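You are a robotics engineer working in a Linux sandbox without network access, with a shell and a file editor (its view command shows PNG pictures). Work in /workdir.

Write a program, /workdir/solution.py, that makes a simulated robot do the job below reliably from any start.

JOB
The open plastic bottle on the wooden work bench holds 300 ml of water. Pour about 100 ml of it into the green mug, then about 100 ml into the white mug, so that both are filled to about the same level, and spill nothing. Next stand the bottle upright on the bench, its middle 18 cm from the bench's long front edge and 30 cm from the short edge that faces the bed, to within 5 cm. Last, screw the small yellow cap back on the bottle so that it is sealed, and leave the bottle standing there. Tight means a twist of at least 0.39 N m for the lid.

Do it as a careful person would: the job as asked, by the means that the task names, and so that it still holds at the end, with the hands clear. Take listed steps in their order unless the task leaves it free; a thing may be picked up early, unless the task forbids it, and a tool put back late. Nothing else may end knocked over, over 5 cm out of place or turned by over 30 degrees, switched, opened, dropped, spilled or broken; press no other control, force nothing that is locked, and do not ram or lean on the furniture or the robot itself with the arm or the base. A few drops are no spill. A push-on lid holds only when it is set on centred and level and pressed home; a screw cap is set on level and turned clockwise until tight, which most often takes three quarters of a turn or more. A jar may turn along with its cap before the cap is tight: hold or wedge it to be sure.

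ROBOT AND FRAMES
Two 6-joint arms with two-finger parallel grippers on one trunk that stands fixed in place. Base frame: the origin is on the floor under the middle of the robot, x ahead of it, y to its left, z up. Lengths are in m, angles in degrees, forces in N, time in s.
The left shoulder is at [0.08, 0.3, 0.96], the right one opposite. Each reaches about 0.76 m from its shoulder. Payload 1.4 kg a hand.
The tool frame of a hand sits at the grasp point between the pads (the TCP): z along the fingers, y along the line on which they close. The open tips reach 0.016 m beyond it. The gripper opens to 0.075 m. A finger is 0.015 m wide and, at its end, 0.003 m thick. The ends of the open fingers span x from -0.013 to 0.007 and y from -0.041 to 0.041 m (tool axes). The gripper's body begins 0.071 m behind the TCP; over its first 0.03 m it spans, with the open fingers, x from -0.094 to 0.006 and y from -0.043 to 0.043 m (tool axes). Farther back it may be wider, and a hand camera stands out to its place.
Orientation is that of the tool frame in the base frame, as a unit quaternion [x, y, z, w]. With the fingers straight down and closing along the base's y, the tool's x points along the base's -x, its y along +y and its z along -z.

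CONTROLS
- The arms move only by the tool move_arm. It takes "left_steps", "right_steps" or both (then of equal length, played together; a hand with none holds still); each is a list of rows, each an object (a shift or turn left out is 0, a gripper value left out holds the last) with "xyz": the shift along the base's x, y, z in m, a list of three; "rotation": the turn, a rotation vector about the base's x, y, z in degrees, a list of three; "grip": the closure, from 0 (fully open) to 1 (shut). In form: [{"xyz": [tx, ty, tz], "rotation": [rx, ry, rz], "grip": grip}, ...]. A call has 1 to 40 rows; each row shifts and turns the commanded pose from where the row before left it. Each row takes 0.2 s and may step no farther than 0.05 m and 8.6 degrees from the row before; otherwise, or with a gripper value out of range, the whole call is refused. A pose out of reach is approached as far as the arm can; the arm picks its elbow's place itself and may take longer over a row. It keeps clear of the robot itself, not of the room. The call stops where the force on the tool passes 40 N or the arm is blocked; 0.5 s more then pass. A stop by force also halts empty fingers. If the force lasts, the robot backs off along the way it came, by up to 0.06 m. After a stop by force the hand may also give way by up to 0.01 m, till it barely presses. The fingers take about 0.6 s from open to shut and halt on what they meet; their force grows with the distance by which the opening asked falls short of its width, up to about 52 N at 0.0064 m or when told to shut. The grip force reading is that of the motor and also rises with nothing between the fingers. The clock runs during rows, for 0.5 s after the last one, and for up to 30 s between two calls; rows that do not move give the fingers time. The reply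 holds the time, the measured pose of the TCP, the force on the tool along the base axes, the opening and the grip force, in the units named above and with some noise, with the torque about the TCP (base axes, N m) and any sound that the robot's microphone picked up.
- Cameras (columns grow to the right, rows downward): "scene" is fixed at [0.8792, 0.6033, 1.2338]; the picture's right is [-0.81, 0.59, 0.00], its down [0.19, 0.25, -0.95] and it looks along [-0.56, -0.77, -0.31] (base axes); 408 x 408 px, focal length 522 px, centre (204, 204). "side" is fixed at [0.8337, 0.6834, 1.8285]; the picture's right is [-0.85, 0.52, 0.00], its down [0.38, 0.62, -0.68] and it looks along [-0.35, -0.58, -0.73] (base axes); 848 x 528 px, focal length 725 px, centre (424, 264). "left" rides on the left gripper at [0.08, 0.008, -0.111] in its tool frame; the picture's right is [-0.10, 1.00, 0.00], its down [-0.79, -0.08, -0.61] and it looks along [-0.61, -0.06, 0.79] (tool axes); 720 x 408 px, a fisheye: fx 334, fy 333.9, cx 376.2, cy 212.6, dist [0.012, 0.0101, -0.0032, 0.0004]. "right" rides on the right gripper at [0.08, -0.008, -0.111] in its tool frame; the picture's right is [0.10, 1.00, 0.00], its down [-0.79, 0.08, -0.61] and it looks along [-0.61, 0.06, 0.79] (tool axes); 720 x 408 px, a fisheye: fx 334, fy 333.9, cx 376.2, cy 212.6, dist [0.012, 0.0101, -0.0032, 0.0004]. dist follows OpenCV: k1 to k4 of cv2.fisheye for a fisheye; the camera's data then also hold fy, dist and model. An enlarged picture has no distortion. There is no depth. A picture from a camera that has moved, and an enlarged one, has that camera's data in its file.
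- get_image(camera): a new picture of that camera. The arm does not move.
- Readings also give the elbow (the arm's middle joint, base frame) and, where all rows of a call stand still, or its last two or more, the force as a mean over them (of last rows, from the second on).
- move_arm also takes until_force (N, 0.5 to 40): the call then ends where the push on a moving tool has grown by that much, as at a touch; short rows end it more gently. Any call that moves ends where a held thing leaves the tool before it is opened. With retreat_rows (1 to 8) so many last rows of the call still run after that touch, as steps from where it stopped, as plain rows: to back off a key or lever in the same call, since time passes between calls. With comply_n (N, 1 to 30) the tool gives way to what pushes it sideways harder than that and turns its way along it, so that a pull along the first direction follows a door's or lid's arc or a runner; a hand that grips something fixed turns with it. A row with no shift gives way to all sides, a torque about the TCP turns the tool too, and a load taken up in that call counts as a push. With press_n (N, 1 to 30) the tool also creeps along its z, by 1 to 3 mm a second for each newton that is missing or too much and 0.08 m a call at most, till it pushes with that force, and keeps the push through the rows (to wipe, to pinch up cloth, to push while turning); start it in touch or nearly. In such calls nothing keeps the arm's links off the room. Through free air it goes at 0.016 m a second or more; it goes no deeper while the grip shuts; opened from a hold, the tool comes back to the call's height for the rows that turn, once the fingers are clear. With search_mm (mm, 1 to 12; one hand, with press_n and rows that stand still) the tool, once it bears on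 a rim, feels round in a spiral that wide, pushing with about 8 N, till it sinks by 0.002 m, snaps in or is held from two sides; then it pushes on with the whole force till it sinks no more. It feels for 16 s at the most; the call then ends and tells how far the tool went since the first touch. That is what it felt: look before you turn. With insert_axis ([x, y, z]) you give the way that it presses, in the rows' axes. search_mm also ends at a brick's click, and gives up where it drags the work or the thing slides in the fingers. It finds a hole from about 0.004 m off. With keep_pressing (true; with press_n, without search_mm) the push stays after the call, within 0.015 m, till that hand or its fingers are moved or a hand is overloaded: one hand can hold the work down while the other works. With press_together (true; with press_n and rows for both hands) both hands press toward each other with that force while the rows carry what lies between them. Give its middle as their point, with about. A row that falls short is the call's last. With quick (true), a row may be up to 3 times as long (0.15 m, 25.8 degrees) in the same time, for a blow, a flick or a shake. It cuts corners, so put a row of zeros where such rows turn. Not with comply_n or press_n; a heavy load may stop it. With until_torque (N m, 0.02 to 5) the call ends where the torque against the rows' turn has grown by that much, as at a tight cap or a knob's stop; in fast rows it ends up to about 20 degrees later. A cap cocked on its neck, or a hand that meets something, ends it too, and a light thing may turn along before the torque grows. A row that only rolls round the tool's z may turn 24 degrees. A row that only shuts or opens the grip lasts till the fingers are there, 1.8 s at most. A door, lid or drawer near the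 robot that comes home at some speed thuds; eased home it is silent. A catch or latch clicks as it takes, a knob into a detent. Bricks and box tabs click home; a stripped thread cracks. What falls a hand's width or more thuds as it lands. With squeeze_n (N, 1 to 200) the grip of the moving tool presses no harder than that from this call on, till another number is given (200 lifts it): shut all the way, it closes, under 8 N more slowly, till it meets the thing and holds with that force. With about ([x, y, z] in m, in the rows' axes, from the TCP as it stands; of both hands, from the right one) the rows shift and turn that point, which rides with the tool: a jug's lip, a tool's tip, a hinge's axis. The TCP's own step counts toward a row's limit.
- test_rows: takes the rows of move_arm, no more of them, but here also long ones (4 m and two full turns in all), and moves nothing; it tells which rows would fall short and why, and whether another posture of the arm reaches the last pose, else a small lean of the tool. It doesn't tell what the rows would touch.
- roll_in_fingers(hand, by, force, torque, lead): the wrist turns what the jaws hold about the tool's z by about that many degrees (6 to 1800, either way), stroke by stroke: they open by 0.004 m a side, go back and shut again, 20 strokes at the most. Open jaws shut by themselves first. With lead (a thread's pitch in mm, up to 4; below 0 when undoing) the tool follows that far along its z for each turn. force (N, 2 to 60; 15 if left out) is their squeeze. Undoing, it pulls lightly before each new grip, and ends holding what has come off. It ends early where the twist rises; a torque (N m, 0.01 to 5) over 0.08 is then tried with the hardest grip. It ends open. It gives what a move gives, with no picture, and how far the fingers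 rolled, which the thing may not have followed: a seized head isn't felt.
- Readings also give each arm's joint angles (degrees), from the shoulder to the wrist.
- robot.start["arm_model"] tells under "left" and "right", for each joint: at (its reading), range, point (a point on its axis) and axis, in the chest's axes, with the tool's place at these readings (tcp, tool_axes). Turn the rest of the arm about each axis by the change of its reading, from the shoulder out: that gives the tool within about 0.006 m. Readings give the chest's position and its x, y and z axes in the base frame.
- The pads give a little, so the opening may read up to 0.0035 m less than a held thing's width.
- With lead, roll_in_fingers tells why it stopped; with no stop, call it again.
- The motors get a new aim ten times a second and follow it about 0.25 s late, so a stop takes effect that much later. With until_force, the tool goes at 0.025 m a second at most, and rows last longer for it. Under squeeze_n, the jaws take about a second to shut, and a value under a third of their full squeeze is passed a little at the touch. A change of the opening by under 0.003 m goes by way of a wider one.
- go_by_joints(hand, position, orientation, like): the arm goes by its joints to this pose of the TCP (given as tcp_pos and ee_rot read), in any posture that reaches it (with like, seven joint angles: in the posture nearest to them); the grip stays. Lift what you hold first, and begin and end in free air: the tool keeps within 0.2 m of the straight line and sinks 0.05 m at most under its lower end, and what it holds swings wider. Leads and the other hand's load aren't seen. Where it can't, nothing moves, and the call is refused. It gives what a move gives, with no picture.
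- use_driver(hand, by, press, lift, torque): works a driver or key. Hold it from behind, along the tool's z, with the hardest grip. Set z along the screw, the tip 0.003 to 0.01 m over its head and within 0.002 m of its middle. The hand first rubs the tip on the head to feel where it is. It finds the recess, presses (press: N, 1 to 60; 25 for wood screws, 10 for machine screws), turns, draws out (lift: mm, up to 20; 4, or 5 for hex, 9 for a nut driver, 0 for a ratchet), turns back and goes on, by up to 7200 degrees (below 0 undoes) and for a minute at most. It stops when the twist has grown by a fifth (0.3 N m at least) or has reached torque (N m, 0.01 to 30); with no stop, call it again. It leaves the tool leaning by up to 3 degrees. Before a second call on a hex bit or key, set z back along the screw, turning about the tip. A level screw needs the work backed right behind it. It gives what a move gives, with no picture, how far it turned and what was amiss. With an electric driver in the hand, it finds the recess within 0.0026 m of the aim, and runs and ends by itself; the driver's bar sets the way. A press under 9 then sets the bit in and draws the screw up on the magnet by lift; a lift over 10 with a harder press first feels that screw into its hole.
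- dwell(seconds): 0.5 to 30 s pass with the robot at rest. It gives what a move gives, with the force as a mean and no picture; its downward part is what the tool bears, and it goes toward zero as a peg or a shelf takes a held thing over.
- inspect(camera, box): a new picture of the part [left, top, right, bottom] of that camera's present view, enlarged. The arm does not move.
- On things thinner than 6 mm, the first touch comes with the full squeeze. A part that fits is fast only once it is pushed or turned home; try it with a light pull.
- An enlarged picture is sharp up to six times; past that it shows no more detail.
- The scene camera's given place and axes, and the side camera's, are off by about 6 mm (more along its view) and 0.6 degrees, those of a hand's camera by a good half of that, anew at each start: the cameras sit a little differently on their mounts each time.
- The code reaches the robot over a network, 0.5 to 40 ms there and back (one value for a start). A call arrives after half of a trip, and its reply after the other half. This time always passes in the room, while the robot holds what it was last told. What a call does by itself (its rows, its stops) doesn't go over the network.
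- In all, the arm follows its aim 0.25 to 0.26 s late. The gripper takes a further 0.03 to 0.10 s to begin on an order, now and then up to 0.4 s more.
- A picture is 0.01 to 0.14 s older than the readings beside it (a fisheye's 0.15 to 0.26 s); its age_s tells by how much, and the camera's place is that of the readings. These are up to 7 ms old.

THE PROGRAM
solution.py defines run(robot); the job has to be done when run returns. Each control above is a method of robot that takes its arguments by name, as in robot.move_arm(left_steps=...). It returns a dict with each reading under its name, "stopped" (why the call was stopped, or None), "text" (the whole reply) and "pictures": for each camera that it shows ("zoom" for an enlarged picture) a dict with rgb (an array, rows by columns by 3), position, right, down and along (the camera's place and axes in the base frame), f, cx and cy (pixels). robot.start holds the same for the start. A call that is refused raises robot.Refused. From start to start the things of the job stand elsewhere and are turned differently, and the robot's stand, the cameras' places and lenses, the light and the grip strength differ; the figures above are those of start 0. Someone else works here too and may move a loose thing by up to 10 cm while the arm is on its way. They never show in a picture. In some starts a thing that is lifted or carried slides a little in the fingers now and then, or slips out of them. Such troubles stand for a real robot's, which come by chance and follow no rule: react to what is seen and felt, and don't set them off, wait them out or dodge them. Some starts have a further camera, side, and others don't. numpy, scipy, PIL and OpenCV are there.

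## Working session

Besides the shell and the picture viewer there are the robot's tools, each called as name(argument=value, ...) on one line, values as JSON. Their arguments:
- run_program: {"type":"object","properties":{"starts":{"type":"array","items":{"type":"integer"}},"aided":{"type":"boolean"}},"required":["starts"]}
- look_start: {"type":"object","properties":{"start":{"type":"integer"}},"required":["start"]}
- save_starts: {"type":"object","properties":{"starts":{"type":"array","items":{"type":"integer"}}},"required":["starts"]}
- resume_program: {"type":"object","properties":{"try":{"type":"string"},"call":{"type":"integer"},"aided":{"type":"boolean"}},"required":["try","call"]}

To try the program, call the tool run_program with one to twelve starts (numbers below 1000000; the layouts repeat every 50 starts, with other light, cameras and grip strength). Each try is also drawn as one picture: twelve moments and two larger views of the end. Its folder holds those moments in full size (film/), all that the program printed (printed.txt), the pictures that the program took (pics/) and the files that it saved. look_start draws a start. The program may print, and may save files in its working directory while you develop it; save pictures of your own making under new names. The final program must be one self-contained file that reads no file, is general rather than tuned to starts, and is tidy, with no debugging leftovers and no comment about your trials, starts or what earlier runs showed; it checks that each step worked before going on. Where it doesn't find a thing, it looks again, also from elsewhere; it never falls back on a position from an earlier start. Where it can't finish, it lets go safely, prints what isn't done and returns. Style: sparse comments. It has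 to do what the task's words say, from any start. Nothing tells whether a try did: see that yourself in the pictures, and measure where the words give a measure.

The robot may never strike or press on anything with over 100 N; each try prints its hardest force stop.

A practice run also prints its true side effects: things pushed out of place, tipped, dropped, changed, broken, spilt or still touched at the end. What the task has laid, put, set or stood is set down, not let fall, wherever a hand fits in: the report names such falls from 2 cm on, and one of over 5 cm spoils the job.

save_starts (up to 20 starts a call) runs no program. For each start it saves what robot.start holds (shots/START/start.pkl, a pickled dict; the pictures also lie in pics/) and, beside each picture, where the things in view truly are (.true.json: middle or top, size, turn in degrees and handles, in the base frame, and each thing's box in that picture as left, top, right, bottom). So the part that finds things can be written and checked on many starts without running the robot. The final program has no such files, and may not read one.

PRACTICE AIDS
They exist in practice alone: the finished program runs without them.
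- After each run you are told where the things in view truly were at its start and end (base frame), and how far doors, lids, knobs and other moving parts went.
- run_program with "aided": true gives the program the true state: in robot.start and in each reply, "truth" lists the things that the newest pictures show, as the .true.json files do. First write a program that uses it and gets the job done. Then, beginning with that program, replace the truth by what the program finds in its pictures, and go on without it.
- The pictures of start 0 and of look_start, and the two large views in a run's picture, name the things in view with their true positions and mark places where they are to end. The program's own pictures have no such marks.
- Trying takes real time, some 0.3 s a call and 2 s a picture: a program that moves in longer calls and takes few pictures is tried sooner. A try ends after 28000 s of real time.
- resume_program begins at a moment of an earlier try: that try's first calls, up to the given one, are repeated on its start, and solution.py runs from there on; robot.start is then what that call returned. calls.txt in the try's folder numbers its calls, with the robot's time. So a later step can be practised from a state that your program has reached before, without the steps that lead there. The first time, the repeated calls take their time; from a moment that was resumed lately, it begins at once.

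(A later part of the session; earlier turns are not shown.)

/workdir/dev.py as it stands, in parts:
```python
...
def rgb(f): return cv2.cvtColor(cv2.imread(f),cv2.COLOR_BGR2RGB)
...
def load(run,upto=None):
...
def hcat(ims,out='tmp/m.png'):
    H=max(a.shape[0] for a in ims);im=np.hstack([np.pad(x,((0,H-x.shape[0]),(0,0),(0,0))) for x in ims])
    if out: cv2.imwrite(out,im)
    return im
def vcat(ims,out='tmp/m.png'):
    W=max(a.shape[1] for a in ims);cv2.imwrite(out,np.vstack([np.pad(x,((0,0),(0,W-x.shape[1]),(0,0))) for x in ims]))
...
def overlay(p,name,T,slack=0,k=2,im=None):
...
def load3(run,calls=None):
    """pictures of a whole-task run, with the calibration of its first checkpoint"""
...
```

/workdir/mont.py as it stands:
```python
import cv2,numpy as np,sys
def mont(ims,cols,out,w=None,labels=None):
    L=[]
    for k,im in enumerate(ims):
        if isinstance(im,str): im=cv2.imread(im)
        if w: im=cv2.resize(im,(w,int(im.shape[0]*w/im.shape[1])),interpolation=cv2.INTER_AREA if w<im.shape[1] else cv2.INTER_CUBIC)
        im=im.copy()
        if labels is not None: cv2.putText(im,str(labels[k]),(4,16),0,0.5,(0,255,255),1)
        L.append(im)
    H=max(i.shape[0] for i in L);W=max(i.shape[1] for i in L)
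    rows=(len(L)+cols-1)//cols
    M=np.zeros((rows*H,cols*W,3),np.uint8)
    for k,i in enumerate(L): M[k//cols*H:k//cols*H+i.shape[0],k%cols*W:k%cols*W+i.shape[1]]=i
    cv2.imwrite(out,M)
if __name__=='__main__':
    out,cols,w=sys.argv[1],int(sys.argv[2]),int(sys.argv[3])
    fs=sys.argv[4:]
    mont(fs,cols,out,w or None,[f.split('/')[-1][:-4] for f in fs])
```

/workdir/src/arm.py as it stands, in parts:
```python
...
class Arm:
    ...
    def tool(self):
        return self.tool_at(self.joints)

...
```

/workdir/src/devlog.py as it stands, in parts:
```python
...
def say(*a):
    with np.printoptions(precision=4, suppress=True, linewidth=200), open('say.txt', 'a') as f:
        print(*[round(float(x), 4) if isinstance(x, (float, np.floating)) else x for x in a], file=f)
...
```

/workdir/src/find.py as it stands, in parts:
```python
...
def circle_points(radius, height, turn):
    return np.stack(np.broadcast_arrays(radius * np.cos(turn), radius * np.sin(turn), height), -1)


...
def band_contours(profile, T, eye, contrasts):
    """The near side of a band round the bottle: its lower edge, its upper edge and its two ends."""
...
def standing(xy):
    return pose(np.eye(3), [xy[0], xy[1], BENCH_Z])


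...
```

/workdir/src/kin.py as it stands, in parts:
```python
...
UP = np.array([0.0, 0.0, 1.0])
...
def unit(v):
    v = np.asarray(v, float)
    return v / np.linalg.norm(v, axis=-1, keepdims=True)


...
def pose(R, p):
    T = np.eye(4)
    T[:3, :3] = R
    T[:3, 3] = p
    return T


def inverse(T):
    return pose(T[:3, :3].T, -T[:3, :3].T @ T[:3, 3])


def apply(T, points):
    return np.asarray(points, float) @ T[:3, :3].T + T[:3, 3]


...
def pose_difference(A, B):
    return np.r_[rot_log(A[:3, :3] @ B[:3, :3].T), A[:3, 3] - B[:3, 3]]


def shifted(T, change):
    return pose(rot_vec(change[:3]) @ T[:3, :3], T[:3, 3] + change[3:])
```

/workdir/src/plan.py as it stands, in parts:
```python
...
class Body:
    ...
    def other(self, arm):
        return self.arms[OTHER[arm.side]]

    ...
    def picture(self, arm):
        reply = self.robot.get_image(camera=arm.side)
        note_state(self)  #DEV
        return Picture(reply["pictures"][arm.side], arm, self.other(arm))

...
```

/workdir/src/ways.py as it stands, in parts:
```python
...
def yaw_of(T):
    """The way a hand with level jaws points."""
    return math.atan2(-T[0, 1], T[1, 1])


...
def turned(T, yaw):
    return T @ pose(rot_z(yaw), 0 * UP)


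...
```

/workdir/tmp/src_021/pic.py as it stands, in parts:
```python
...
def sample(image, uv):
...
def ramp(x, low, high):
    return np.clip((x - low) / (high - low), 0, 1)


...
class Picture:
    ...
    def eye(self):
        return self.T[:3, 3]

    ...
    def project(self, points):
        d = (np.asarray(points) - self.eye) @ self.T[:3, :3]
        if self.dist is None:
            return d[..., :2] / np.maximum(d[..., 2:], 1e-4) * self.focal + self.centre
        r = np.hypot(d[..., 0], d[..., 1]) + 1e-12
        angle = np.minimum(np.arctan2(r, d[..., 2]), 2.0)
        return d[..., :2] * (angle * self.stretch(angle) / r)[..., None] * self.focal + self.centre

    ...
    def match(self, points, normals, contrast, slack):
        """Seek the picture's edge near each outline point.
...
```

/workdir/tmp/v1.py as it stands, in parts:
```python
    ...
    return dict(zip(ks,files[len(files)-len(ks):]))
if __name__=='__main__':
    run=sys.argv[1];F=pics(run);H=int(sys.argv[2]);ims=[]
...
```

View /workdir/tmp/m.png

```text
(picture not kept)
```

```bash
cd /workdir; cat > tmp/w3.py <<'EOF'
import sys;sys.path.insert(0,'/workdir')
from dev import *
heights=np.arange(0.004,0.075,0.0004);ok=(heights>=0.011)&(heights<0.055)
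def measure(r,b,mode):
    seen=ndimage.minimum_filter(r['seen']&b['seen'],(9,5))
    d=np.log(r['rgb'].astype(np.float32)+4)-np.log(b['rgb'].astype(np.float32)+4)
    g=5.5*ndimage.gaussian_filter(d,(2.2,4,0),order=(1,0,0))
    red=g@[1,0,-1];lum=g.mean(2)
    if mode==0: s=red
    if mode==1: s=red+0.3*np.abs(lum)
    if mode==2: s=red+0.5*np.abs(lum)
    if mode==3: s=np.abs(lum)
    s=np.ma.array(s,mask=~seen)
    s=ndimage.gaussian_filter1d(np.ma.median(s,axis=1).filled(0)*ramp(seen.sum(1),8,30),2)*ok
    peak=(s-s.max()/3).clip(0)*(np.abs(heights-heights[s.argmax()])<0.005)
    second=(s*(np.abs(heights-heights[s.argmax()])>0.007)).max()
    return (heights@peak/peak.sum()-0.0065)*3700,s.max(),second
for f in sorted(glob.glob('tmp/wall_023*')):
    for name,side,R in pickle.load(open(f,'rb')):
        if len(R)<4: continue
        e=R[0]['eye'];print(f[-7:-4],name,'elev',round(deg(math.atan2(e[2]-.08,math.hypot(*e[:2])))),'dist',round(np.linalg.norm(e),2))
        print('  old',' '.join(f"{r['v'] or 0:6.0f}" for r in R[3::2]+R[-1:]))
        for mode in map(int,sys.argv[1:]):
            M=[measure(r,R[2],mode) for r in R[3::2]+R[-1:]]
            print('  ',mode,' '.join(f"{v:3.0f}/{1000*m:<3.0f}".rstrip().rjust(6) for v,m,s in M),'2nd',round(1000*max(s for v,m,s in M)))
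EOF
python3 tmp/w3.py 0 1
```

```text
202 green mug elev 59 dist 0.26
  old      0      0      0      0     27     42     61     73     75     89     91     99     99
   0   27/1   64/1   18/3   18/6  27/19  43/26  62/25  72/26  75/22  90/28  91/19  98/29  98/29 2nd 3
   1   26/3  171/2   18/7  19/17  26/39  41/29  61/27  71/30  76/30  88/43  91/31 101/40 101/40 2nd 13
202 white mug elev 54 dist 0.29
  old      0      0      0      0     22     37     55     61     70     79     89     90     98     96     96
   0   21/7   19/6   23/8  113/2  22/89  37/53  54/59  61/68  69/52  79/76  89/68  89/62  98/67  96/58  96/58 2nd 21
   1  21/12  20/14  22/15  116/6  23/192  38/114  54/100  62/114  68/69  80/102  89/91  90/95  99/98  95/72  95/72 2nd 63
207 green mug elev 73 dist 0.26
  old      0      0      0      0     23     33     54     68     78     88     87     97     96     96
   0   67/1   36/1  140/2  126/1  22/40  35/39  55/58  69/67  78/59  88/54  87/80  97/79  96/95  96/95 2nd 6
   1   69/2   31/2  141/3  129/2  22/53  35/44  54/65  69/71  78/67  87/61  87/93  96/94  96/114  96/114 2nd 26
207 white mug elev 59 dist 0.32
  old      0      0      0      0      0     33     51     62     72     76     85     88     88     99    101
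   0   80/3  104/4   98/2   76/4  19/27  32/33  51/57  62/48  72/36  75/71  85/77  88/62  88/55  99/54 101/54 2nd 12
   1   79/6  102/6   80/6   74/6  19/64  33/63  51/68  62/58  73/60  76/91  85/98  87/76  87/76  98/74 101/71 2nd 33
211 green mug elev 61 dist 0.26
  old      0      0      0      0     22     30     50     68     81     87     96     96    102    102
   0   23/1  160/1  159/1  143/1  21/39  31/41  50/69  68/68  81/63  87/72  96/74  96/77 102/89 102/89 2nd 16
   1   20/3   20/3   21/4   20/3  21/51  31/45  50/79  68/77  80/70  87/80  96/83  96/82 102/110 102/110 2nd 52
211 white mug elev 59 dist 0.24
  old      0      0      0      0      0     33     53     66     78     81     93     99    101    106    106
   0  129/3  141/2  168/2  168/2   20/9  34/15  52/20  66/19  79/19  81/27  93/26  99/25 101/20 106/23 106/23 2nd 5
   1  130/4  142/4  168/3  168/4  22/20  30/22  52/22  66/22  77/22  80/32  92/28  98/29 100/24 107/29 107/29 2nd 20
213 green mug elev 70 dist 0.26
  old      0      0      0      0     26     30     51     71     86     92     97    104    104
   0   71/1   19/2  113/2  154/2  26/15  31/18  51/29  69/33  85/33  92/39  97/34 103/47 103/47 2nd 7
   1  116/3   21/3  113/4  154/4  27/25  31/23  52/35  69/39  85/37  90/48  98/40 104/57 104/57 2nd 23
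213 white mug elev 51 dist 0.25
  old      0      0      0      0      0      0      0      0    104    104
   0  114/3  170/2   31/3   17/4  35/15  49/13  71/16  82/10 104/22 104/22 2nd 9
   1  113/4  173/4   34/6  18/14  35/23  50/19  71/24  82/24 104/31 104/31 2nd 21
219 green mug elev 56 dist 0.34
  old      0      0      0      0      0     28     45     62     73     79     82     90    100    100
   0   90/3   92/3   59/3   91/3  19/31  29/40  45/45  63/32  73/40  79/39  83/42  90/37 100/58 100/58 2nd 8
   1   88/5   91/5   21/7   54/5  19/65  30/70  46/73  65/67  74/69  81/60  84/66  91/56 101/84 101/84 2nd 31
219 white mug elev 59 dist 0.36
  old      0      0      0      0      0     27     45     60     69     83     84     87    101     93
   0  105/1  104/2   18/1  163/1  18/13  27/35  45/64  60/71  69/67  83/69  84/74  88/67 101/67  93/68 2nd 12
   1  109/2  101/3   21/2   99/3  18/23  28/42  45/78  60/83  69/82  82/82  84/89  88/75 101/84  93/97 2nd 25
224 green mug elev 71 dist 0.27
  old      0      0      0      0      0     38     55     71     76     90    101    102
   0  140/1  139/1   19/1   61/1  24/17  39/31  55/34  72/30  76/33  91/36 101/36 102/46 2nd 5
   1  141/2  140/2   20/3  156/4  24/21  39/37  55/41  71/40  76/39  90/40 101/40 102/52 2nd 23
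224 white mug elev 57 dist 0.39
  old      0      0      0      0     20     31     50     63     66     78     85     88     97     95     95
   0  163/8  157/9  161/8 143/10  20/78  30/19  51/25  62/29  66/62  77/54  85/69  88/104  97/93  94/99  94/99 2nd 24
   1 163/13 157/10 162/13 143/16  20/168  31/79  49/84  62/86  67/118  78/97  85/113  88/141  97/133  95/130  95/130 2nd 42
229 green mug elev 61 dist 0.26
  old      0      0      0      0      0     28     51     62     81     86     93     99    103    103
   0  140/2   65/1   36/3  112/3  18/33  29/50  51/79  62/84  81/83  86/77  93/86  99/92 103/82 103/82 2nd 14
   1  140/3   65/3   38/4  112/4  19/52  29/55  51/90  61/94  80/95  86/88  93/95  99/101 103/105 103/105 2nd 47
229 white mug elev 53 dist 0.42
  old      0      0      0      0     22     43     56     64     80     84     89     91    101    103    103
   0   71/2   69/2   86/3  18/22  22/40  42/65  56/68  64/74  80/61  84/69  89/82  91/81 101/78 103/89 103/74 2nd 12
   1   33/4   71/4   90/6  18/40  22/61  42/74  56/76  64/83  79/77  84/77  88/95  91/88 101/88 103/95 103/101 2nd 26
236 green mug elev 69 dist 0.27
  old      0      0      0      0     23     45     53     71     78     92    100     99
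   0   19/5  141/3  144/2  138/3  22/53  45/65  54/78  71/70  78/95  92/87 100/62  98/81 2nd 17
   1   21/8  142/4   21/3  137/7  22/57  44/73  54/85  71/76  78/101  92/95  99/76  99/93 2nd 49
236 white mug elev 53 dist 0.44
  old    170    171
   0  166/3  124/2 2nd 3
   1   61/6   29/4 2nd 5
245 green mug elev 70 dist 0.27
  old      0      0      0      0      0
   0  176/1  176/1  152/1   65/1  176/1 2nd 1
   1  176/2  176/2  153/1   33/1  175/2 2nd 2
245 green mug elev 71 dist 0.27
  old      0      0      0      0     27     48     66     79     87     94    102     99
   0   72/1   18/1  122/2  18/18  27/66  48/98  66/95  79/88  87/84  94/90 102/89  99/115 2nd 7
   1   72/2   20/2  121/2  18/26  27/75  48/113  66/112  79/102  87/101  94/104 103/104  99/135 2nd 32
245 white mug elev 60 dist 0.26
  old      0      0      0      0      0      0     45     56     72     80     89     93     99    104    104
   0  106/2   30/2   97/2   26/2  171/3  27/11  46/23  57/23  73/25  81/29  90/31  94/31  99/33 105/34 105/32 2nd 27
   1  106/3   28/2   25/3   78/3  167/4  26/20  44/32  55/35  73/33  80/37  88/41  92/43  98/44 103/46 104/40 2nd 30
248 green mug elev 53 dist 0.3
  old      0      0      0      0     28     45     63     71     86     94    102    101
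   0   51/1  160/1   69/2   76/2  29/22  45/43  63/38  71/39  86/38  95/50 102/49 101/52 2nd 7
   1   18/3  127/2   68/4  18/11  29/33  45/51  63/49  72/45  85/45  94/55 101/55 101/63 2nd 22
```

```bash
cd /workdir
cat > tmp/h1.py <<'EOF'
import sys;sys.path.insert(0,'/workdir')
import dev,re
from dev import *
# cache hold pictures (small)
out=[]
for run in sys.argv[2:]:
    calls=[int(l.split()[1])-1 for l in open(run+'/say.txt') if l.split()[0]=='hold']
    job,P,L=load3(run,lambda k,name,kw:k in calls or (name=='inspect' and False))
    firsts=[k for k,(n,kw,o) in enumerate(L) if n=='inspect' and L[k-1][0]=='move_arm' and L[k-1][1].get('squeeze_n')==38]
    job,P,L=load3(run,set(calls)|set(firsts))
    for k,p in P.items():
        tr=[x for x in p.truth or [] if x['name']=='water bottle']
        print(run[-3:],k,k in firsts,p.rgb.shape,round(p.opening,4),tr[0] if tr else None) if k in firsts else 0
    print(run,len(P))
EOF
python3 tmp/h1.py x runs/023_start2{45,19,48}; grep -E "hold|TROUBLE|^grip" runs/023_start245/say.txt | cut -c1-130 | head -70
```

```text
245 50 True (360, 360, 3) 0.0592 {'name': 'water bottle', 'centre': [0.446, -0.12, 0.867], 'size': [0.064, 0.064, 0.213], 'yaw': 167.0, 'tilt': 0, 'foot_top_z': [0.76, 0.973]}
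245 108 True (360, 360, 3) 0.0592 {'name': 'water bottle', 'centre': [0.444, -0.122, 0.867], 'size': [0.064, 0.064, 0.213], 'yaw': 168.0, 'tilt': 0, 'foot_top_z': [0.76, 0.973]}
245 187 True (360, 360, 3) 0.0592 {'name': 'water bottle', 'centre': [0.496, -0.032, 0.866], 'size': [0.064, 0.064, 0.213], 'yaw': 135.0, 'tilt': 0, 'foot_top_z': [0.76, 0.973]}
245 300 True (360, 360, 3) 0.0592 {'name': 'water bottle', 'centre': [0.432, -0.042, 0.867], 'size': [0.064, 0.064, 0.213], 'yaw': 138.0, 'tilt': 0, 'foot_top_z': [0.76, 0.973]}
runs/023_start245 30
219 51 True (360, 360, 3) 0.0583 {'name': 'water bottle', 'centre': [0.515, 0.14, 0.867], 'size': [0.064, 0.064, 0.213], 'yaw': -124.0, 'tilt': 0, 'foot_top_z': [0.76, 0.973]}
219 209 True (360, 360, 3) 0.0597 {'name': 'water bottle', 'centre': [0.5, 0.193, 0.867], 'size': [0.064, 0.064, 0.213], 'yaw': -136.0, 'tilt': 0, 'foot_top_z': [0.76, 0.973]}
219 258 True (360, 360, 3) 0.0594 {'name': 'water bottle', 'centre': [0.425, -0.011, 0.867], 'size': [0.064, 0.064, 0.213], 'yaw': -164.0, 'tilt': 0, 'foot_top_z': [0.76, 0.974]}
runs/023_start219 45
248 50 True (360, 360, 3) 0.0596 {'name': 'water bottle', 'centre': [0.474, 0.17, 0.867], 'size': [0.064, 0.064, 0.213], 'yaw': 67.0, 'tilt': 0, 'foot_top_z': [0.76, 0.973]}
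248 193 True (360, 360, 3) 0.0585 {'name': 'water bottle', 'centre': [0.451, 0.168, 0.867], 'size': [0.064, 0.064, 0.213], 'yaw': 63.0, 'tilt': 0, 'foot_top_z': [0.76, 0.973]}
runs/023_start248 29
grip right 0.0592 32.9 <[0.446, -0.12, 0.867] 0 167>
  hold 53 0.8333 0.0174 1.5077 0.0592 [ 0.4441 -0.12    0.8681] 1.4126 <[0.445, -0.12, 0.867] 1 168>
TROUBLE 53 76.6 the bottle has slipped in the fingers
TROUBLE 76 107.0 the white mug does not show where it was
grip right 0.0592 33.4 <[0.444, -0.122, 0.867] 0 168>
  hold 111 0.9466 0.0003 0.2294 0.0592 [ 0.4411 -0.1245  0.8806] 0.4957 <[0.44, -0.122, 0.88] 1 168>
  hold 113 0.7656 0.0007 0.8067 0.0592 [ 0.4748 -0.0784  0.892 ] 1.1625 <[0.475, -0.077, 0.891] 1 149>
  hold 116 0.829 0.0008 0.9703 0.0592 [ 0.4914 -0.0502  0.8878] 0.7385 <[0.492, -0.049, 0.887] 0 138>
  hold 121 0.5095 0.003 3.1911 0.0581 [ 0.4921 -0.0407  0.867 ] 56.9373 <[0.489, -0.039, 0.87] 54 150>
  hold 124 0.5842 0.0054 6.2856 0.0581 [ 0.4938 -0.05    0.8635] 74.5052 <[0.489, -0.046, 0.865] 70 166>
  hold 134 0.5206 0.0059 6.8724 0.0581 [ 0.4927 -0.0504  0.8726] 82.7487 <[0.487, -0.046, 0.874] 78 179>
  hold 143 0.5175 0.0064 7.4735 0.0581 [ 0.493  -0.0506  0.8744] 84.677 <[0.486, -0.046, 0.875] 80 -178>
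TROUBLE 145 203.1 the bottle has slipped in the fingers
grip right 0.0592 33.6 <[0.496, -0.032, 0.866] 0 135>
  hold 190 0.9455 0.0002 0.201 0.0592 [ 0.4938 -0.0342  0.8777] 0.5068 <[0.494, -0.032, 0.877] 1 135>
  hold 192 0.8607 0.0001 0.1344 0.0592 [ 0.4923 -0.0504  0.8801] 0.6739 <[0.493, -0.048, 0.879] 1 109>
  hold 197 0.8442 0.0006 0.8139 0.0592 [ 0.4889 -0.039   0.8701] 53.4396 <[0.489, -0.037, 0.869] 54 114>
  hold 200 0.8662 0.0008 1.1041 0.0592 [ 0.4914 -0.0482  0.8626] 72.0055 <[0.492, -0.048, 0.862] 73 126>
  hold 210 0.8215 0.0008 1.065 0.0592 [ 0.4922 -0.0502  0.8722] 82.2873 <[0.492, -0.049, 0.871] 83 150>
  hold 219 0.8074 0.0008 1.2633 0.0592 [ 0.4924 -0.0494  0.8758] 84.2063 <[0.492, -0.049, 0.875] 85 161>
  hold 228 0.7896 0.001 1.4488 0.0592 [ 0.4925 -0.0486  0.8765] 85.8787 <[0.493, -0.049, 0.876] 87 171>
  hold 254 0.4812 0.0027 2.6938 0.0578 [ 0.4364 -0.0455  0.8849] 4.4853 <[0.436, -0.048, 0.887] 0 142>
TROUBLE 254 336.4 the bottle has slipped in the fingers
grip left 0.0592 34.7 <[0.432, -0.042, 0.867] 0 138>
  hold 303 0.9876 0.0002 0.1453 0.0592 [ 0.4285 -0.0432  0.8807] 0.2592 <[0.431, -0.041, 0.88] 0 138>
  hold 305 0.9138 0.0 0.0495 0.0592 [ 0.3731 -0.043   0.8829] 0.8844 <[0.375, -0.041, 0.883] 1 99>
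  hold 308 0.9235 0.0002 0.1211 0.0592 [ 0.3582 -0.0443  0.8866] 0.2088 <[0.36, -0.043, 0.886] 0 86>
  hold 313 0.8261 0.0002 0.1298 0.0592 [ 0.3541 -0.0509  0.8724] 54.2016 <[0.356, -0.05, 0.872] 54 97>
  hold 316 0.924 0.0003 0.3227 0.0592 [ 0.3581 -0.0418  0.8625] 72.162 <[0.36, -0.041, 0.862] 72 114>
  hold 326 0.8532 0.0005 0.264 0.0592 [ 0.3584 -0.0409  0.8782] 86.718 <[0.361, -0.04, 0.877] 87 149>
  hold 335 0.8508 0.0004 0.2686 0.0592 [ 0.3584 -0.0401  0.8793] 89.2285 <[0.361, -0.039, 0.878] 89 157>
  hold 344 0.8591 0.0003 0.2068 0.0592 [ 0.359  -0.0425  0.8846] 91.3864 <[0.361, -0.042, 0.884] 91 164>
  hold 353 0.8644 0.0003 0.1794 0.0592 [ 0.3583 -0.0417  0.8858] 92.2742 <[0.36, -0.041, 0.885] 92 168>
  hold 384 0.9045 0.0001 0.4461 0.0592 [ 0.4124 -0.0462  0.8886] 0.5174 <[0.415, -0.045, 0.888] 0 106>
grip left 0.0592 31.8 <[0.416, -0.045, 0.866] 0 106>
```

```bash
cd /workdir; cat > tmp/h1.py <<'EOF'
import sys;sys.path.insert(0,'/workdir')
import dev,re
from dev import *
for run in sys.argv[1:]:
    calls=[int(l.split()[1])-1 for l in open(run+'/say.txt') if l.split()[0]=='hold']
    L=pickle.load(open(run+'/log.pkl','rb'))
    firsts=[k for k,(n,kw,o) in enumerate(L) if n=='inspect' and L[k-1][0]=='move_arm' and L[k-1][1].get('squeeze_n')==38]
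    job,P,L=load3(run,set(calls)|set(firsts));out=[]
    for k,p in P.items():
        tr=[x for x in p.truth or [] if x['name']=='water bottle'];p.clear;p.first=k in firsts;p.tr=tr[0] if tr else None
        if p.first:
            j=max(j for j in range(k) if 'bottle' in L[j][2].get('notes',{}).get('place',{}) );p.xy=L[j][2]['notes']['place']['bottle'];p.point=p.notes['point']
        p.rgb=p.rgb.astype(np.uint8);p.smooth=None;p.arm.lens=None;p.other.lens=None;p.truth=p.notes=None
        out.append(p)
    pickle.dump(out,open('tmp/hold_'+os.path.basename(run)+'.pkl','wb'));print(run,len(out))
EOF
(python3 tmp/h1.py runs/023_start2{02,07,11,13,19} &  python3 tmp/h1.py runs/023_start2{24,29,36,45,48}; wait)
cat > tmp/h2.py <<'EOF'
import sys;sys.path.insert(0,'/workdir')
import dev
from dev import *
def holds(r):
    P=pickle.load(open(f'tmp/hold_{r}.pkl','rb'))
    for p in P:
        p.rgb=p.rgb.astype(np.float32);p.smooth=cv2.GaussianBlur(p.rgb,(0,0),0.8)
        if p.first:
            h=inverse(p.tool)@turned(standing(p.point),yaw_of(p.tool))
        p.h0=h
    return P
if __name__=='__main__':
    ims=[]
    for r,ks in [('245',(50,52,108,120,142,253)),('248',(50,193)),('219',(51,209)),('202',(None,)),('224',(None,))]:
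        P=holds('023_start'+r)
        for k in ks:
            p=P[0] if k is None else [p for p in P if p.call==k][0]
            im=overlay(p,'label',p.tool@p.h0,0.004,k=1);cv2.putText(im,f'{r} {p.call}',(3,14),0,0.5,(0,255,255));ims.append(im)
    vcat([hcat(ims[i:i+4],None) for i in range(0,len(ims),4)])
EOF
python3 tmp/h2.py
```

```text
runs/023_start224 24
runs/023_start229 23
runs/023_start236 29
runs/023_start245 30
runs/023_start248 29
runs/023_start202 23
runs/023_start207 22
runs/023_start211 23
runs/023_start213 23
runs/023_start219 45
```

View /workdir/tmp/m.png

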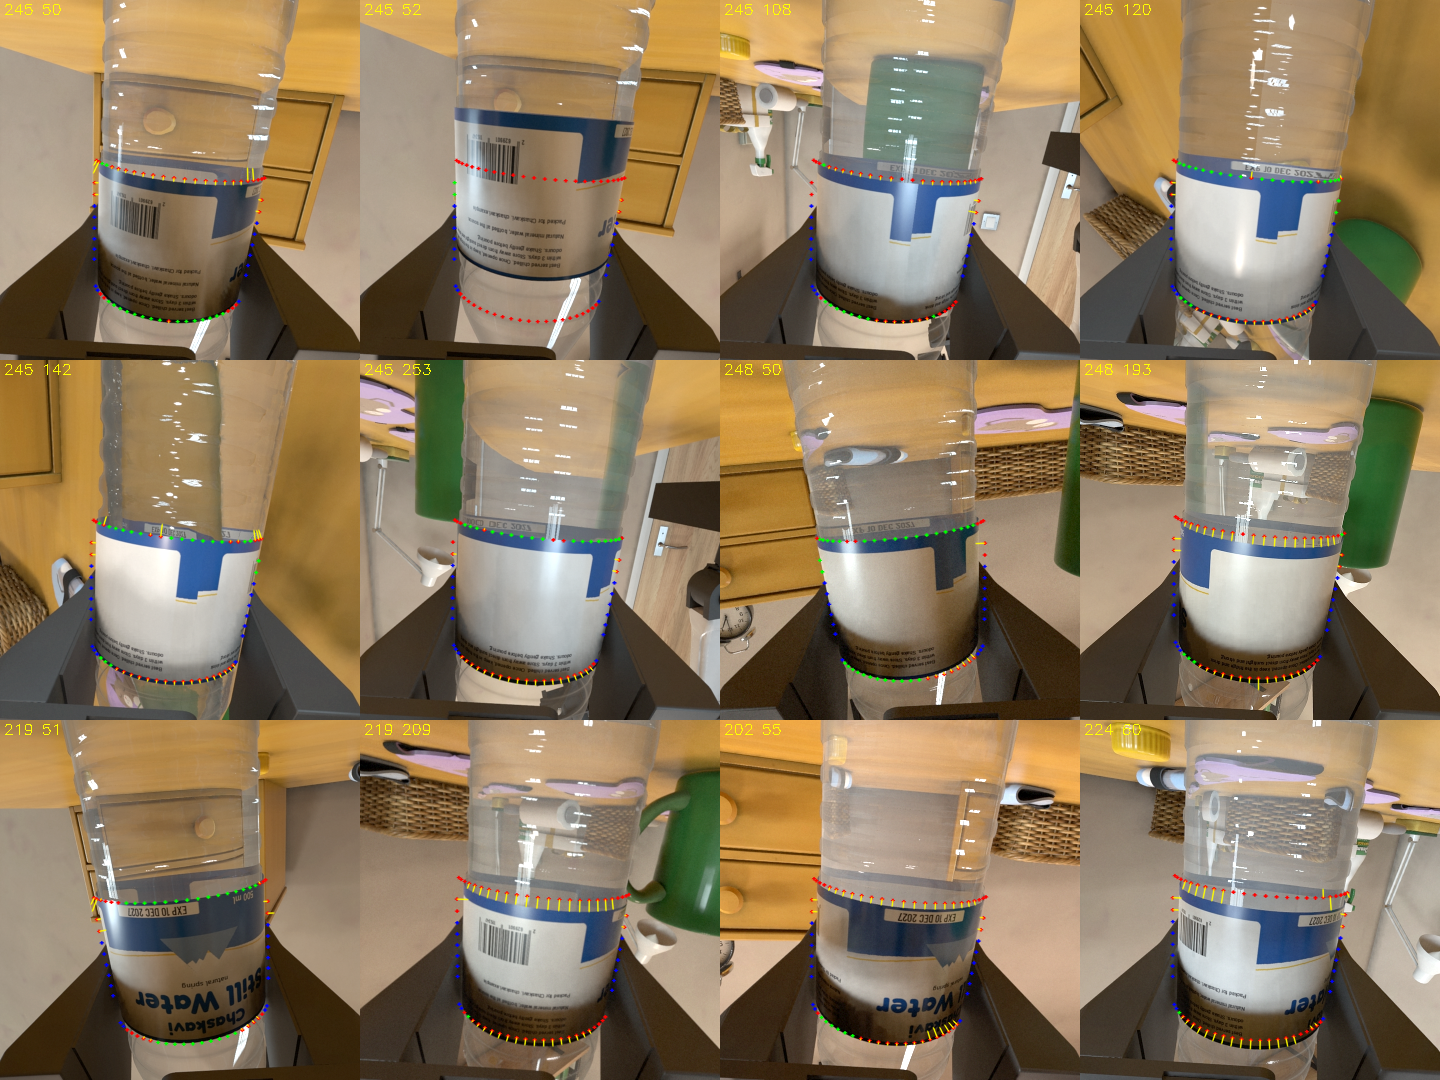

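```bash
cd /workdir; cat > tmp/h3.py <<'EOF'
import sys;sys.path.insert(0,'/workdir');sys.path.insert(0,'/workdir/tmp')
from h2 import *
FAR=int(os.environ.get('FAR',0))
def cont(T,p):
    c=band_contours([(0.032,-0.030),(0.032,0.019)],T,p.eye,[bluer,bluer,unlike])
    if FAR:
        local=apply(inverse(T),p.eye);facing=math.atan2(local[1],local[0])
        arc=apply(T,circle_points(0.032,-0.030,facing+math.pi+np.linspace(-1.2,1.2,24)))
        c.append((arc,unit(np.cross(np.gradient(arc,axis=0),arc-p.eye)),bluer))
    return c
def fit(T,picture,spread,slack):
    expected=T;B=np.kron(np.eye(2),T[:3,:3])/spread;W=B@B.T
    for reach in slack*np.array([1,1,.5,.5,.25,.25,0,0]):
        H,g=W,W@pose_difference(expected,T);results=[]
        for points,normals,contrast in cont(T,picture):
            offset,weight,seen,fits=picture.match(points,normals,contrast,reach)
            weight=weight/(2+600*reach)
            J=np.c_[np.cross(points-T[:3,3],normals),normals]*weight[:,None]
            H,g=H+J.T@J,g+J.T@(offset*weight);results.append([fits,seen])
        T=shifted(T,np.linalg.solve(H,g))
    return (T,[f.mean() for f,s in results])
M=pose(np.eye(3),0.092*UP)
if __name__=='__main__':
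  E=[];V=int(os.environ.get('V',0))
  for r in sys.argv[1:]:
    for p in holds('023_start'+r):
        if p.first: h0=p.h0@pose(np.eye(3),[0,0,0]);h=h0
        t=time.time();T,sh=fit(p.tool@h@M,p,np.array([0.02,0.1,0.001,0.01,0.002,0.02]),0.005);t=time.time()-t
        hn=inverse(p.tool)@T@inverse(M)
        if p.first: ref=hn;h=hn
        d=pose_difference(inverse(M)@inverse(h0 if p.first else ref)@hn@M,np.eye(4))*[57,57,57,1e3,1e3,1e3]
        if V or p.first or np.abs(d).max()>1.5: print(r,p.call,'F' if p.first else ' ',d.round(1),np.round(sh,2),round(deg(math.acos(T[2,2])),1),round(deg(math.acos((p.tool@h0)[2,2])),1),p.tr and p.tr['tilt'],round(t,3))
        E.append(np.r_[p.first,d,sh])
  E=np.array(E)
  for f in (1,0): print(f,np.median(E[E[:,0]==f],0)[1:].round(2),np.percentile(np.abs(E[E[:,0]==f]-np.median(E[E[:,0]==f],0)),90,axis=0)[1:].round(2))
EOF
python3 tmp/h3.py 202 207 211 213 219 224 229 236 245 248
```

```text
Traceback (most recent call last):
  File "/workdir/tmp/h3.py", line 32, in <module>
    if V or p.first or np.abs(d).max()>1.5: print(r,p.call,'F' if p.first else ' ',d.round(1),np.round(sh,2),round(deg(math.acos(T[2,2])),1),round(deg(math.acos((p.tool@h0)[2,2])),1),p.tr and p.tr['tilt'],round(t,3))
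                                                                                                                                                       ~~~~~~~~~^^^^^^^^^^^^^^^^^^
ValueError: math domain error
```

```bash
cd /workdir; sed -i 's/math.acos((p.tool@h0)\[2,2\])/math.acos(min(1,(p.tool@h0)[2,2]))/' tmp/h3.py; python3 tmp/h3.py 202 207 211 213 219 224 229 236 245 248 | tail -90
```

```text
202 55 F [-0.2  2.9 -0.  -0.6  0.4 -0.5] [0.71 0.71 0.  ] 2.9 0.0 0 0.016
202 151   [-0.1  1.7  0.  -1.5 -0.1 -1.8] [0.67 0.83 0.  ] 75.5 72.5 72 0.012
207 57 F [ 0.2  2.1 -0.  -0.6 -0.1  0.7] [0.79 0.58 0.  ] 2.1 0.0 0 0.014
207 79   [ 0.   1.6 -0.  -1.3 -0.3 -1.5] [0.75 0.83 0.  ] 85.1 82.6 83 0.011
207 218   [ 0.   1.1 -0.  -1.4 -0.3 -1.7] [0.58 0.67 0.06] 4.1 0.9 0 0.012
211 54 F [ 0.3  2.6 -0.  -0.7  0.6 -0.8] [0.67 0.58 0.  ] 2.6 0.0 0 0.014
211 173 F [-0.2  2.8  0.  -0.3 -0.3  1.6] [0.62 0.67 0.  ] 2.8 0.0 0 0.011
211 185   [-0.1  1.6  0.  -1.4  0.2 -1.7] [0.62 0.67 0.  ] 57.1 54.1 54 0.012
213 56 F [ 0.6 -0.1  0.   7.9 -0.1  4.1] [0.75 0.08 0.12] 0.6 0.0 0 0.013
213 59   [ 0.   1.4  0.   1.9  0.3 -0.3] [0.79 0.46 0.19] 1.2 0.2 0 0.012
213 61   [-0.1  0.3  0.   2.5  0.7  0.6] [0.88 0.58 0.12] 1.9 1.3 1 0.012
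213 72   [-0.2  2.  -0.  -8.  -0.  -3.7] [0.62 0.88 0.06] 73.6 72.6 72 0.012
213 82   [-0.2  1.6 -0.  -7.6 -0.1 -3.4] [0.58 0.83 0.12] 83.3 82.5 82 0.012
213 91   [-0.2  1.9 -0.  -7.8 -0.  -3.6] [0.62 0.83 0.06] 85.9 84.9 85 0.011
213 100   [-0.2  1.3 -0.  -7.4  0.1 -3.2] [0.58 0.83 0.06] 87.2 86.6 87 0.012
213 109   [-0.2  2.2  0.  -8.1 -0.1 -4. ] [0.62 0.83 0.06] 88.9 87.7 88 0.012
213 128   [-0.2  0.7 -0.   2.1  0.6  0.1] [0.75 0.38 0.12] 1.2 0.7 0 0.011
213 174 F [ 0.2 -5.1  0.  -1.7  1.2  0.2] [0.54 0.29 0.19] 5.2 0.0 0 0.012
213 179   [-0.2 -2.   0.   0.4  0.2  1.1] [0.75 0.33 0.19] 6.4 0.9 2 0.012
213 203   [-0.2 -3.1 -0.   0.1  0.3  1.4] [0.33 0.33 0.19] 81.2 86.9 88 0.014
213 221   [ 0.2 -1.6 -0.  -1.   0.7  0.2] [0.25 0.33 0.19] 86.7 91.1 93 0.012
213 237   [ 0.2 -3.7 -0.  -0.4  1.7  1.2] [0.29 0.29 0.12] 8.4 1.0 1 0.012
213 240   [-0.  -2.4 -0.  -0.8  0.3  0.4] [0.29 0.29 0.19] 7.6 0.1 1 0.012
219 51 F [ 0.3  3.  -0.  -1.4 -0.  -2.5] [0.71 0.67 0.  ] 3.1 0.0 0 0.014
219 124   [ 0.1  1.7  0.  -1.4  0.3 -1.7] [0.67 0.79 0.06] 91.0 87.3 87 0.011
219 160   [-0.4 -3.1  0.   3.  -0.5  3.2] [0.46 0.79 0.25] 0.7 0.8 3 0.012
219 163   [-0.4 -3.3  0.   3.1 -0.4  3.4] [0.46 0.79 0.25] 0.4 0.6 3 0.011
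219 166   [-0.4 -3.2  0.   3.1 -0.4  3.4] [0.46 0.79 0.25] 0.5 0.5 4 0.012
219 169   [-0.4 -3.3  0.   3.2 -0.4  3.4] [0.46 0.79 0.25] 0.8 0.6 4 0.012
219 209 F [ 0.6  2.6  0.  -0.7  0.9  1.3] [0.71 0.75 0.  ] 2.7 0.0 0 0.014
219 217   [-0.2  0.2 -0.  -3.1 -0.3 -0.7] [0.71 0.75 0.  ] 3.6 0.8 1 0.012
219 220   [-0.3 -2.9 -0.  -8.5 -0.5 -3.1] [0.67 0.75 0.  ] 0.3 0.8 3 0.012
219 258 F [-0.1  2.2  0.  -1.   0.8  0.2] [0.67 0.71 0.  ] 2.3 0.0 0 0.012
224 60 F [ 0.4  2.9 -0.  -1.2  0.8  1.8] [0.75 0.75 0.  ] 3.0 0.0 0 0.014
224 140   [-0.1 -0.2 -0.  -2.  -0.2 -0.9] [0.62 0.79 0.  ] 3.5 0.9 1 0.013
224 143   [ 0.   0.2 -0.  -2.2 -0.4 -1.2] [0.62 0.79 0.  ] 3.1 0.3 2 0.012
224 148   [ 0.  -0.  -0.  -2.1 -0.3 -1. ] [0.71 0.75 0.06] 57.7 55.3 54 0.012
224 216   [-0.3 -2.  -0.  -3.2 -0.3 -1. ] [0.62 0.75 0.  ] 1.6 0.9 3 0.013
224 219   [-0.3 -2.2 -0.  -3.  -0.3 -0.7] [0.67 0.75 0.  ] 0.9 0.3 3 0.012
224 222   [-0.3 -2.1 -0.  -3.1 -0.3 -0.9] [0.67 0.75 0.  ] 0.9 0.1 3 0.012
229 47 F [-0.1  2.7  0.  -0.9 -0.  -1.1] [0.75 0.62 0.  ] 2.7 0.0 0 0.014
236 70 F [ 0.4  2.8 -0.  -0.7  0.3  0.6] [0.67 0.58 0.  ] 2.9 0.0 0 0.014
236 88   [ 0.   1.6  0.  -1.2 -0.2 -1.5] [0.71 0.83 0.  ] 57.2 54.4 55 0.014
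236 101   [ 0.   1.7 -0.  -1.4 -0.3 -1.7] [0.71 0.88 0.06] 85.5 82.5 83 0.013
236 187   [-0.7 -5.7 -0.   2.4  0.2  4.9] [0.38 0.79 0.06] 3.0 5.4 3 0.013
236 190   [-0.7 -5.7 -0.   2.4  0.2  4.9] [0.38 0.79 0.06] 2.5 5.0 3 0.012
236 193   [-0.7 -5.3 -0.   2.2  0.1  4.6] [0.38 0.79 0.06] 2.4 4.8 2 0.012
236 196   [-0.6 -5.4 -0.   2.3  0.1  4.7] [0.38 0.79 0.06] 2.1 4.7 1 0.013
236 199   [-0.7 -5.  -0.   2.1  0.   4.4] [0.38 0.75 0.06] 2.1 4.3 1 0.012
236 202   [-0.6 -5.   0.   0.6  0.2  4. ] [0.42 0.71 0.06] 1.4 3.6 0 0.012
236 205   [-0.6 -5.2  0.   0.9  0.1  4.2] [0.42 0.62 0.12] 1.1 3.4 0 0.012
245 50 F [ 0.1  3.3  0.  -1.3  0.1 -1.4] [0.67 0.67 0.12] 3.3 0.0 0 0.014
245 52   [-0.1 -0.8  0.   3.9 -0.1  0.2] [0.   0.   0.31] 2.1 0.6 1 0.013
245 108 F [-0.2  2.   0.  -0.7  0.9 -0.4] [0.75 0.62 0.  ] 2.0 0.0 0 0.018
245 120   [-0.2 -1.  -0.  -2.4 -0.3 -1.1] [0.79 0.79 0.06] 56.1 55.1 54 0.013
245 123   [-0.2 -1.3 -0.  -2.3 -0.2 -0.9] [0.79 0.79 0.  ] 71.5 70.7 70 0.013
245 133   [-0.4 -0.5 -0.  -2.8 -0.2 -1.5] [0.71 0.79 0.  ] 80.1 78.7 78 0.012
245 142   [-0.3 -0.7  0.  -2.7 -0.2 -1.3] [0.71 0.79 0.  ] 81.6 80.4 80 0.012
245 187 F [ 0.   1.9 -0.  -0.9  0.6 -0.4] [0.75 0.67 0.  ] 1.9 0.0 0 0.012
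245 253   [ 0.1 -1.4  0.  -2.8 -0.1 -0.7] [0.75 0.75 0.  ] 2.4 1.8 0 0.012
245 300 F [-0.   2.5 -0.  -1.2  0.5 -1. ] [0.71 0.62 0.12] 2.5 0.0 0 0.013
245 383   [-0.2  1.6  0.  -1.3  0.1 -1.7] [0.38 0.71 0.06] 4.1 0.1 0 0.011
248 50 F [ 0.1  1.8  0.  -0.  -0.6 -1.2] [0.71 0.79 0.  ] 1.8 0.0 0 0.013
248 90   [ 0.  -0.3 -0.  -1.6 -0.3 -1.2] [0.79 0.83 0.06] 85.8 84.6 83 0.013
248 99   [ 0.   0.8  0.  -2.3 -0.5 -2. ] [0.71 0.83 0.12] 88.6 86.7 85 0.012
248 108   [ 0.1 -0.   0.  -1.7 -0.6 -1.4] [0.75 0.83 0.12] 90.1 88.7 87 0.012
248 137   [ 0.  -1.8 -0.  -0.8 -0.6 -0.2] [0.71 0.71 0.  ] 2.9 2.9 1 0.012
248 149   [ 0.1 -1.6 -0.  -0.9 -0.7 -0.4] [0.75 0.75 0.  ] 2.7 2.4 1 0.013
248 152   [ 0.1 -1.6 -0.  -0.9 -0.7 -0.4] [0.75 0.75 0.  ] 2.7 2.4 1 0.012
248 193 F [ 0.3  2.8 -0.  -0.7  0.9  0.5] [0.75 0.71 0.  ] 2.9 0.0 0 0.013
248 198   [-0.5 -1.6 -0.  -0.3 -0.2 -2.2] [0.67 0.79 0.  ] 2.4 1.1 1 0.013
248 201   [-0.2 -4.1  0.   5.4 -0.1 -0.7] [0.   0.88 0.31] 0.8 1.0 3 0.012
248 204   [-0.3 -3.3 -0.   0.4 -0.3 -5.1] [0.71 0.83 0.  ] 0.1 0.5 3 0.013
248 207   [-0.  -4.5  0.   6.2 -0.   0. ] [0.   0.83 0.25] 1.1 0.5 3 0.012
248 210   [-0.1 -4.3  0.   6.  -0.  -0.2] [0.   0.79 0.31] 1.0 0.7 3 0.013
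248 215   [-0.1  1.1 -0.   7.9 -0.2  5.2] [0.04 0.04 0.12] 62.1 59.0 54 0.013
1 [ 0.14  2.6  -0.   -0.69  0.43 -0.12  0.71  0.67  0.  ] [0.37 1.38 0.   0.84 0.75 2.07 0.08 0.2  0.12]
0 [-0.01  0.52 -0.   -0.63 -0.07 -0.7   0.67  0.79  0.  ] [0.25 2.09 0.   2.41 0.39 1.24 0.21 0.21 0.12]
```

```bash
cd /workdir; cat > tmp/h4.py <<'EOF'
import sys;sys.path.insert(0,'/workdir');sys.path.insert(0,'/workdir/tmp')
from h2 import *
ims=[]
for r,k in [('245',108),('245',142),('213',56),('213',174),('213',203),('202',55),('236',190),('219',160)]:
    p=[p for p in holds('023_start'+r) if p.call==k][0]
    T=p.tool@p.h0;e=apply(inverse(T),p.eye);f=math.atan2(e[1],e[0])
    z=np.arange(0.125,0.045,-0.0002);t=f+np.arange(-1.25,1.25,0.007)
    im=br(sample(bgr(p),p.project(apply(T,circle_points(0.032,z[:,None],t)))),0.7).copy()
    for zz in (0.062,0.111): im[int((0.125-zz)/0.0002),::6]=(0,255,255)
    cv2.putText(im,f'{r} {p.call} {e.round(3)}',(3,14),0,0.45,(0,255,255));ims.append(im)
vcat([hcat(ims[i:i+4],None) for i in range(0,len(ims),4)])
EOF
python3 tmp/h4.py
```

```text
(no output)
```

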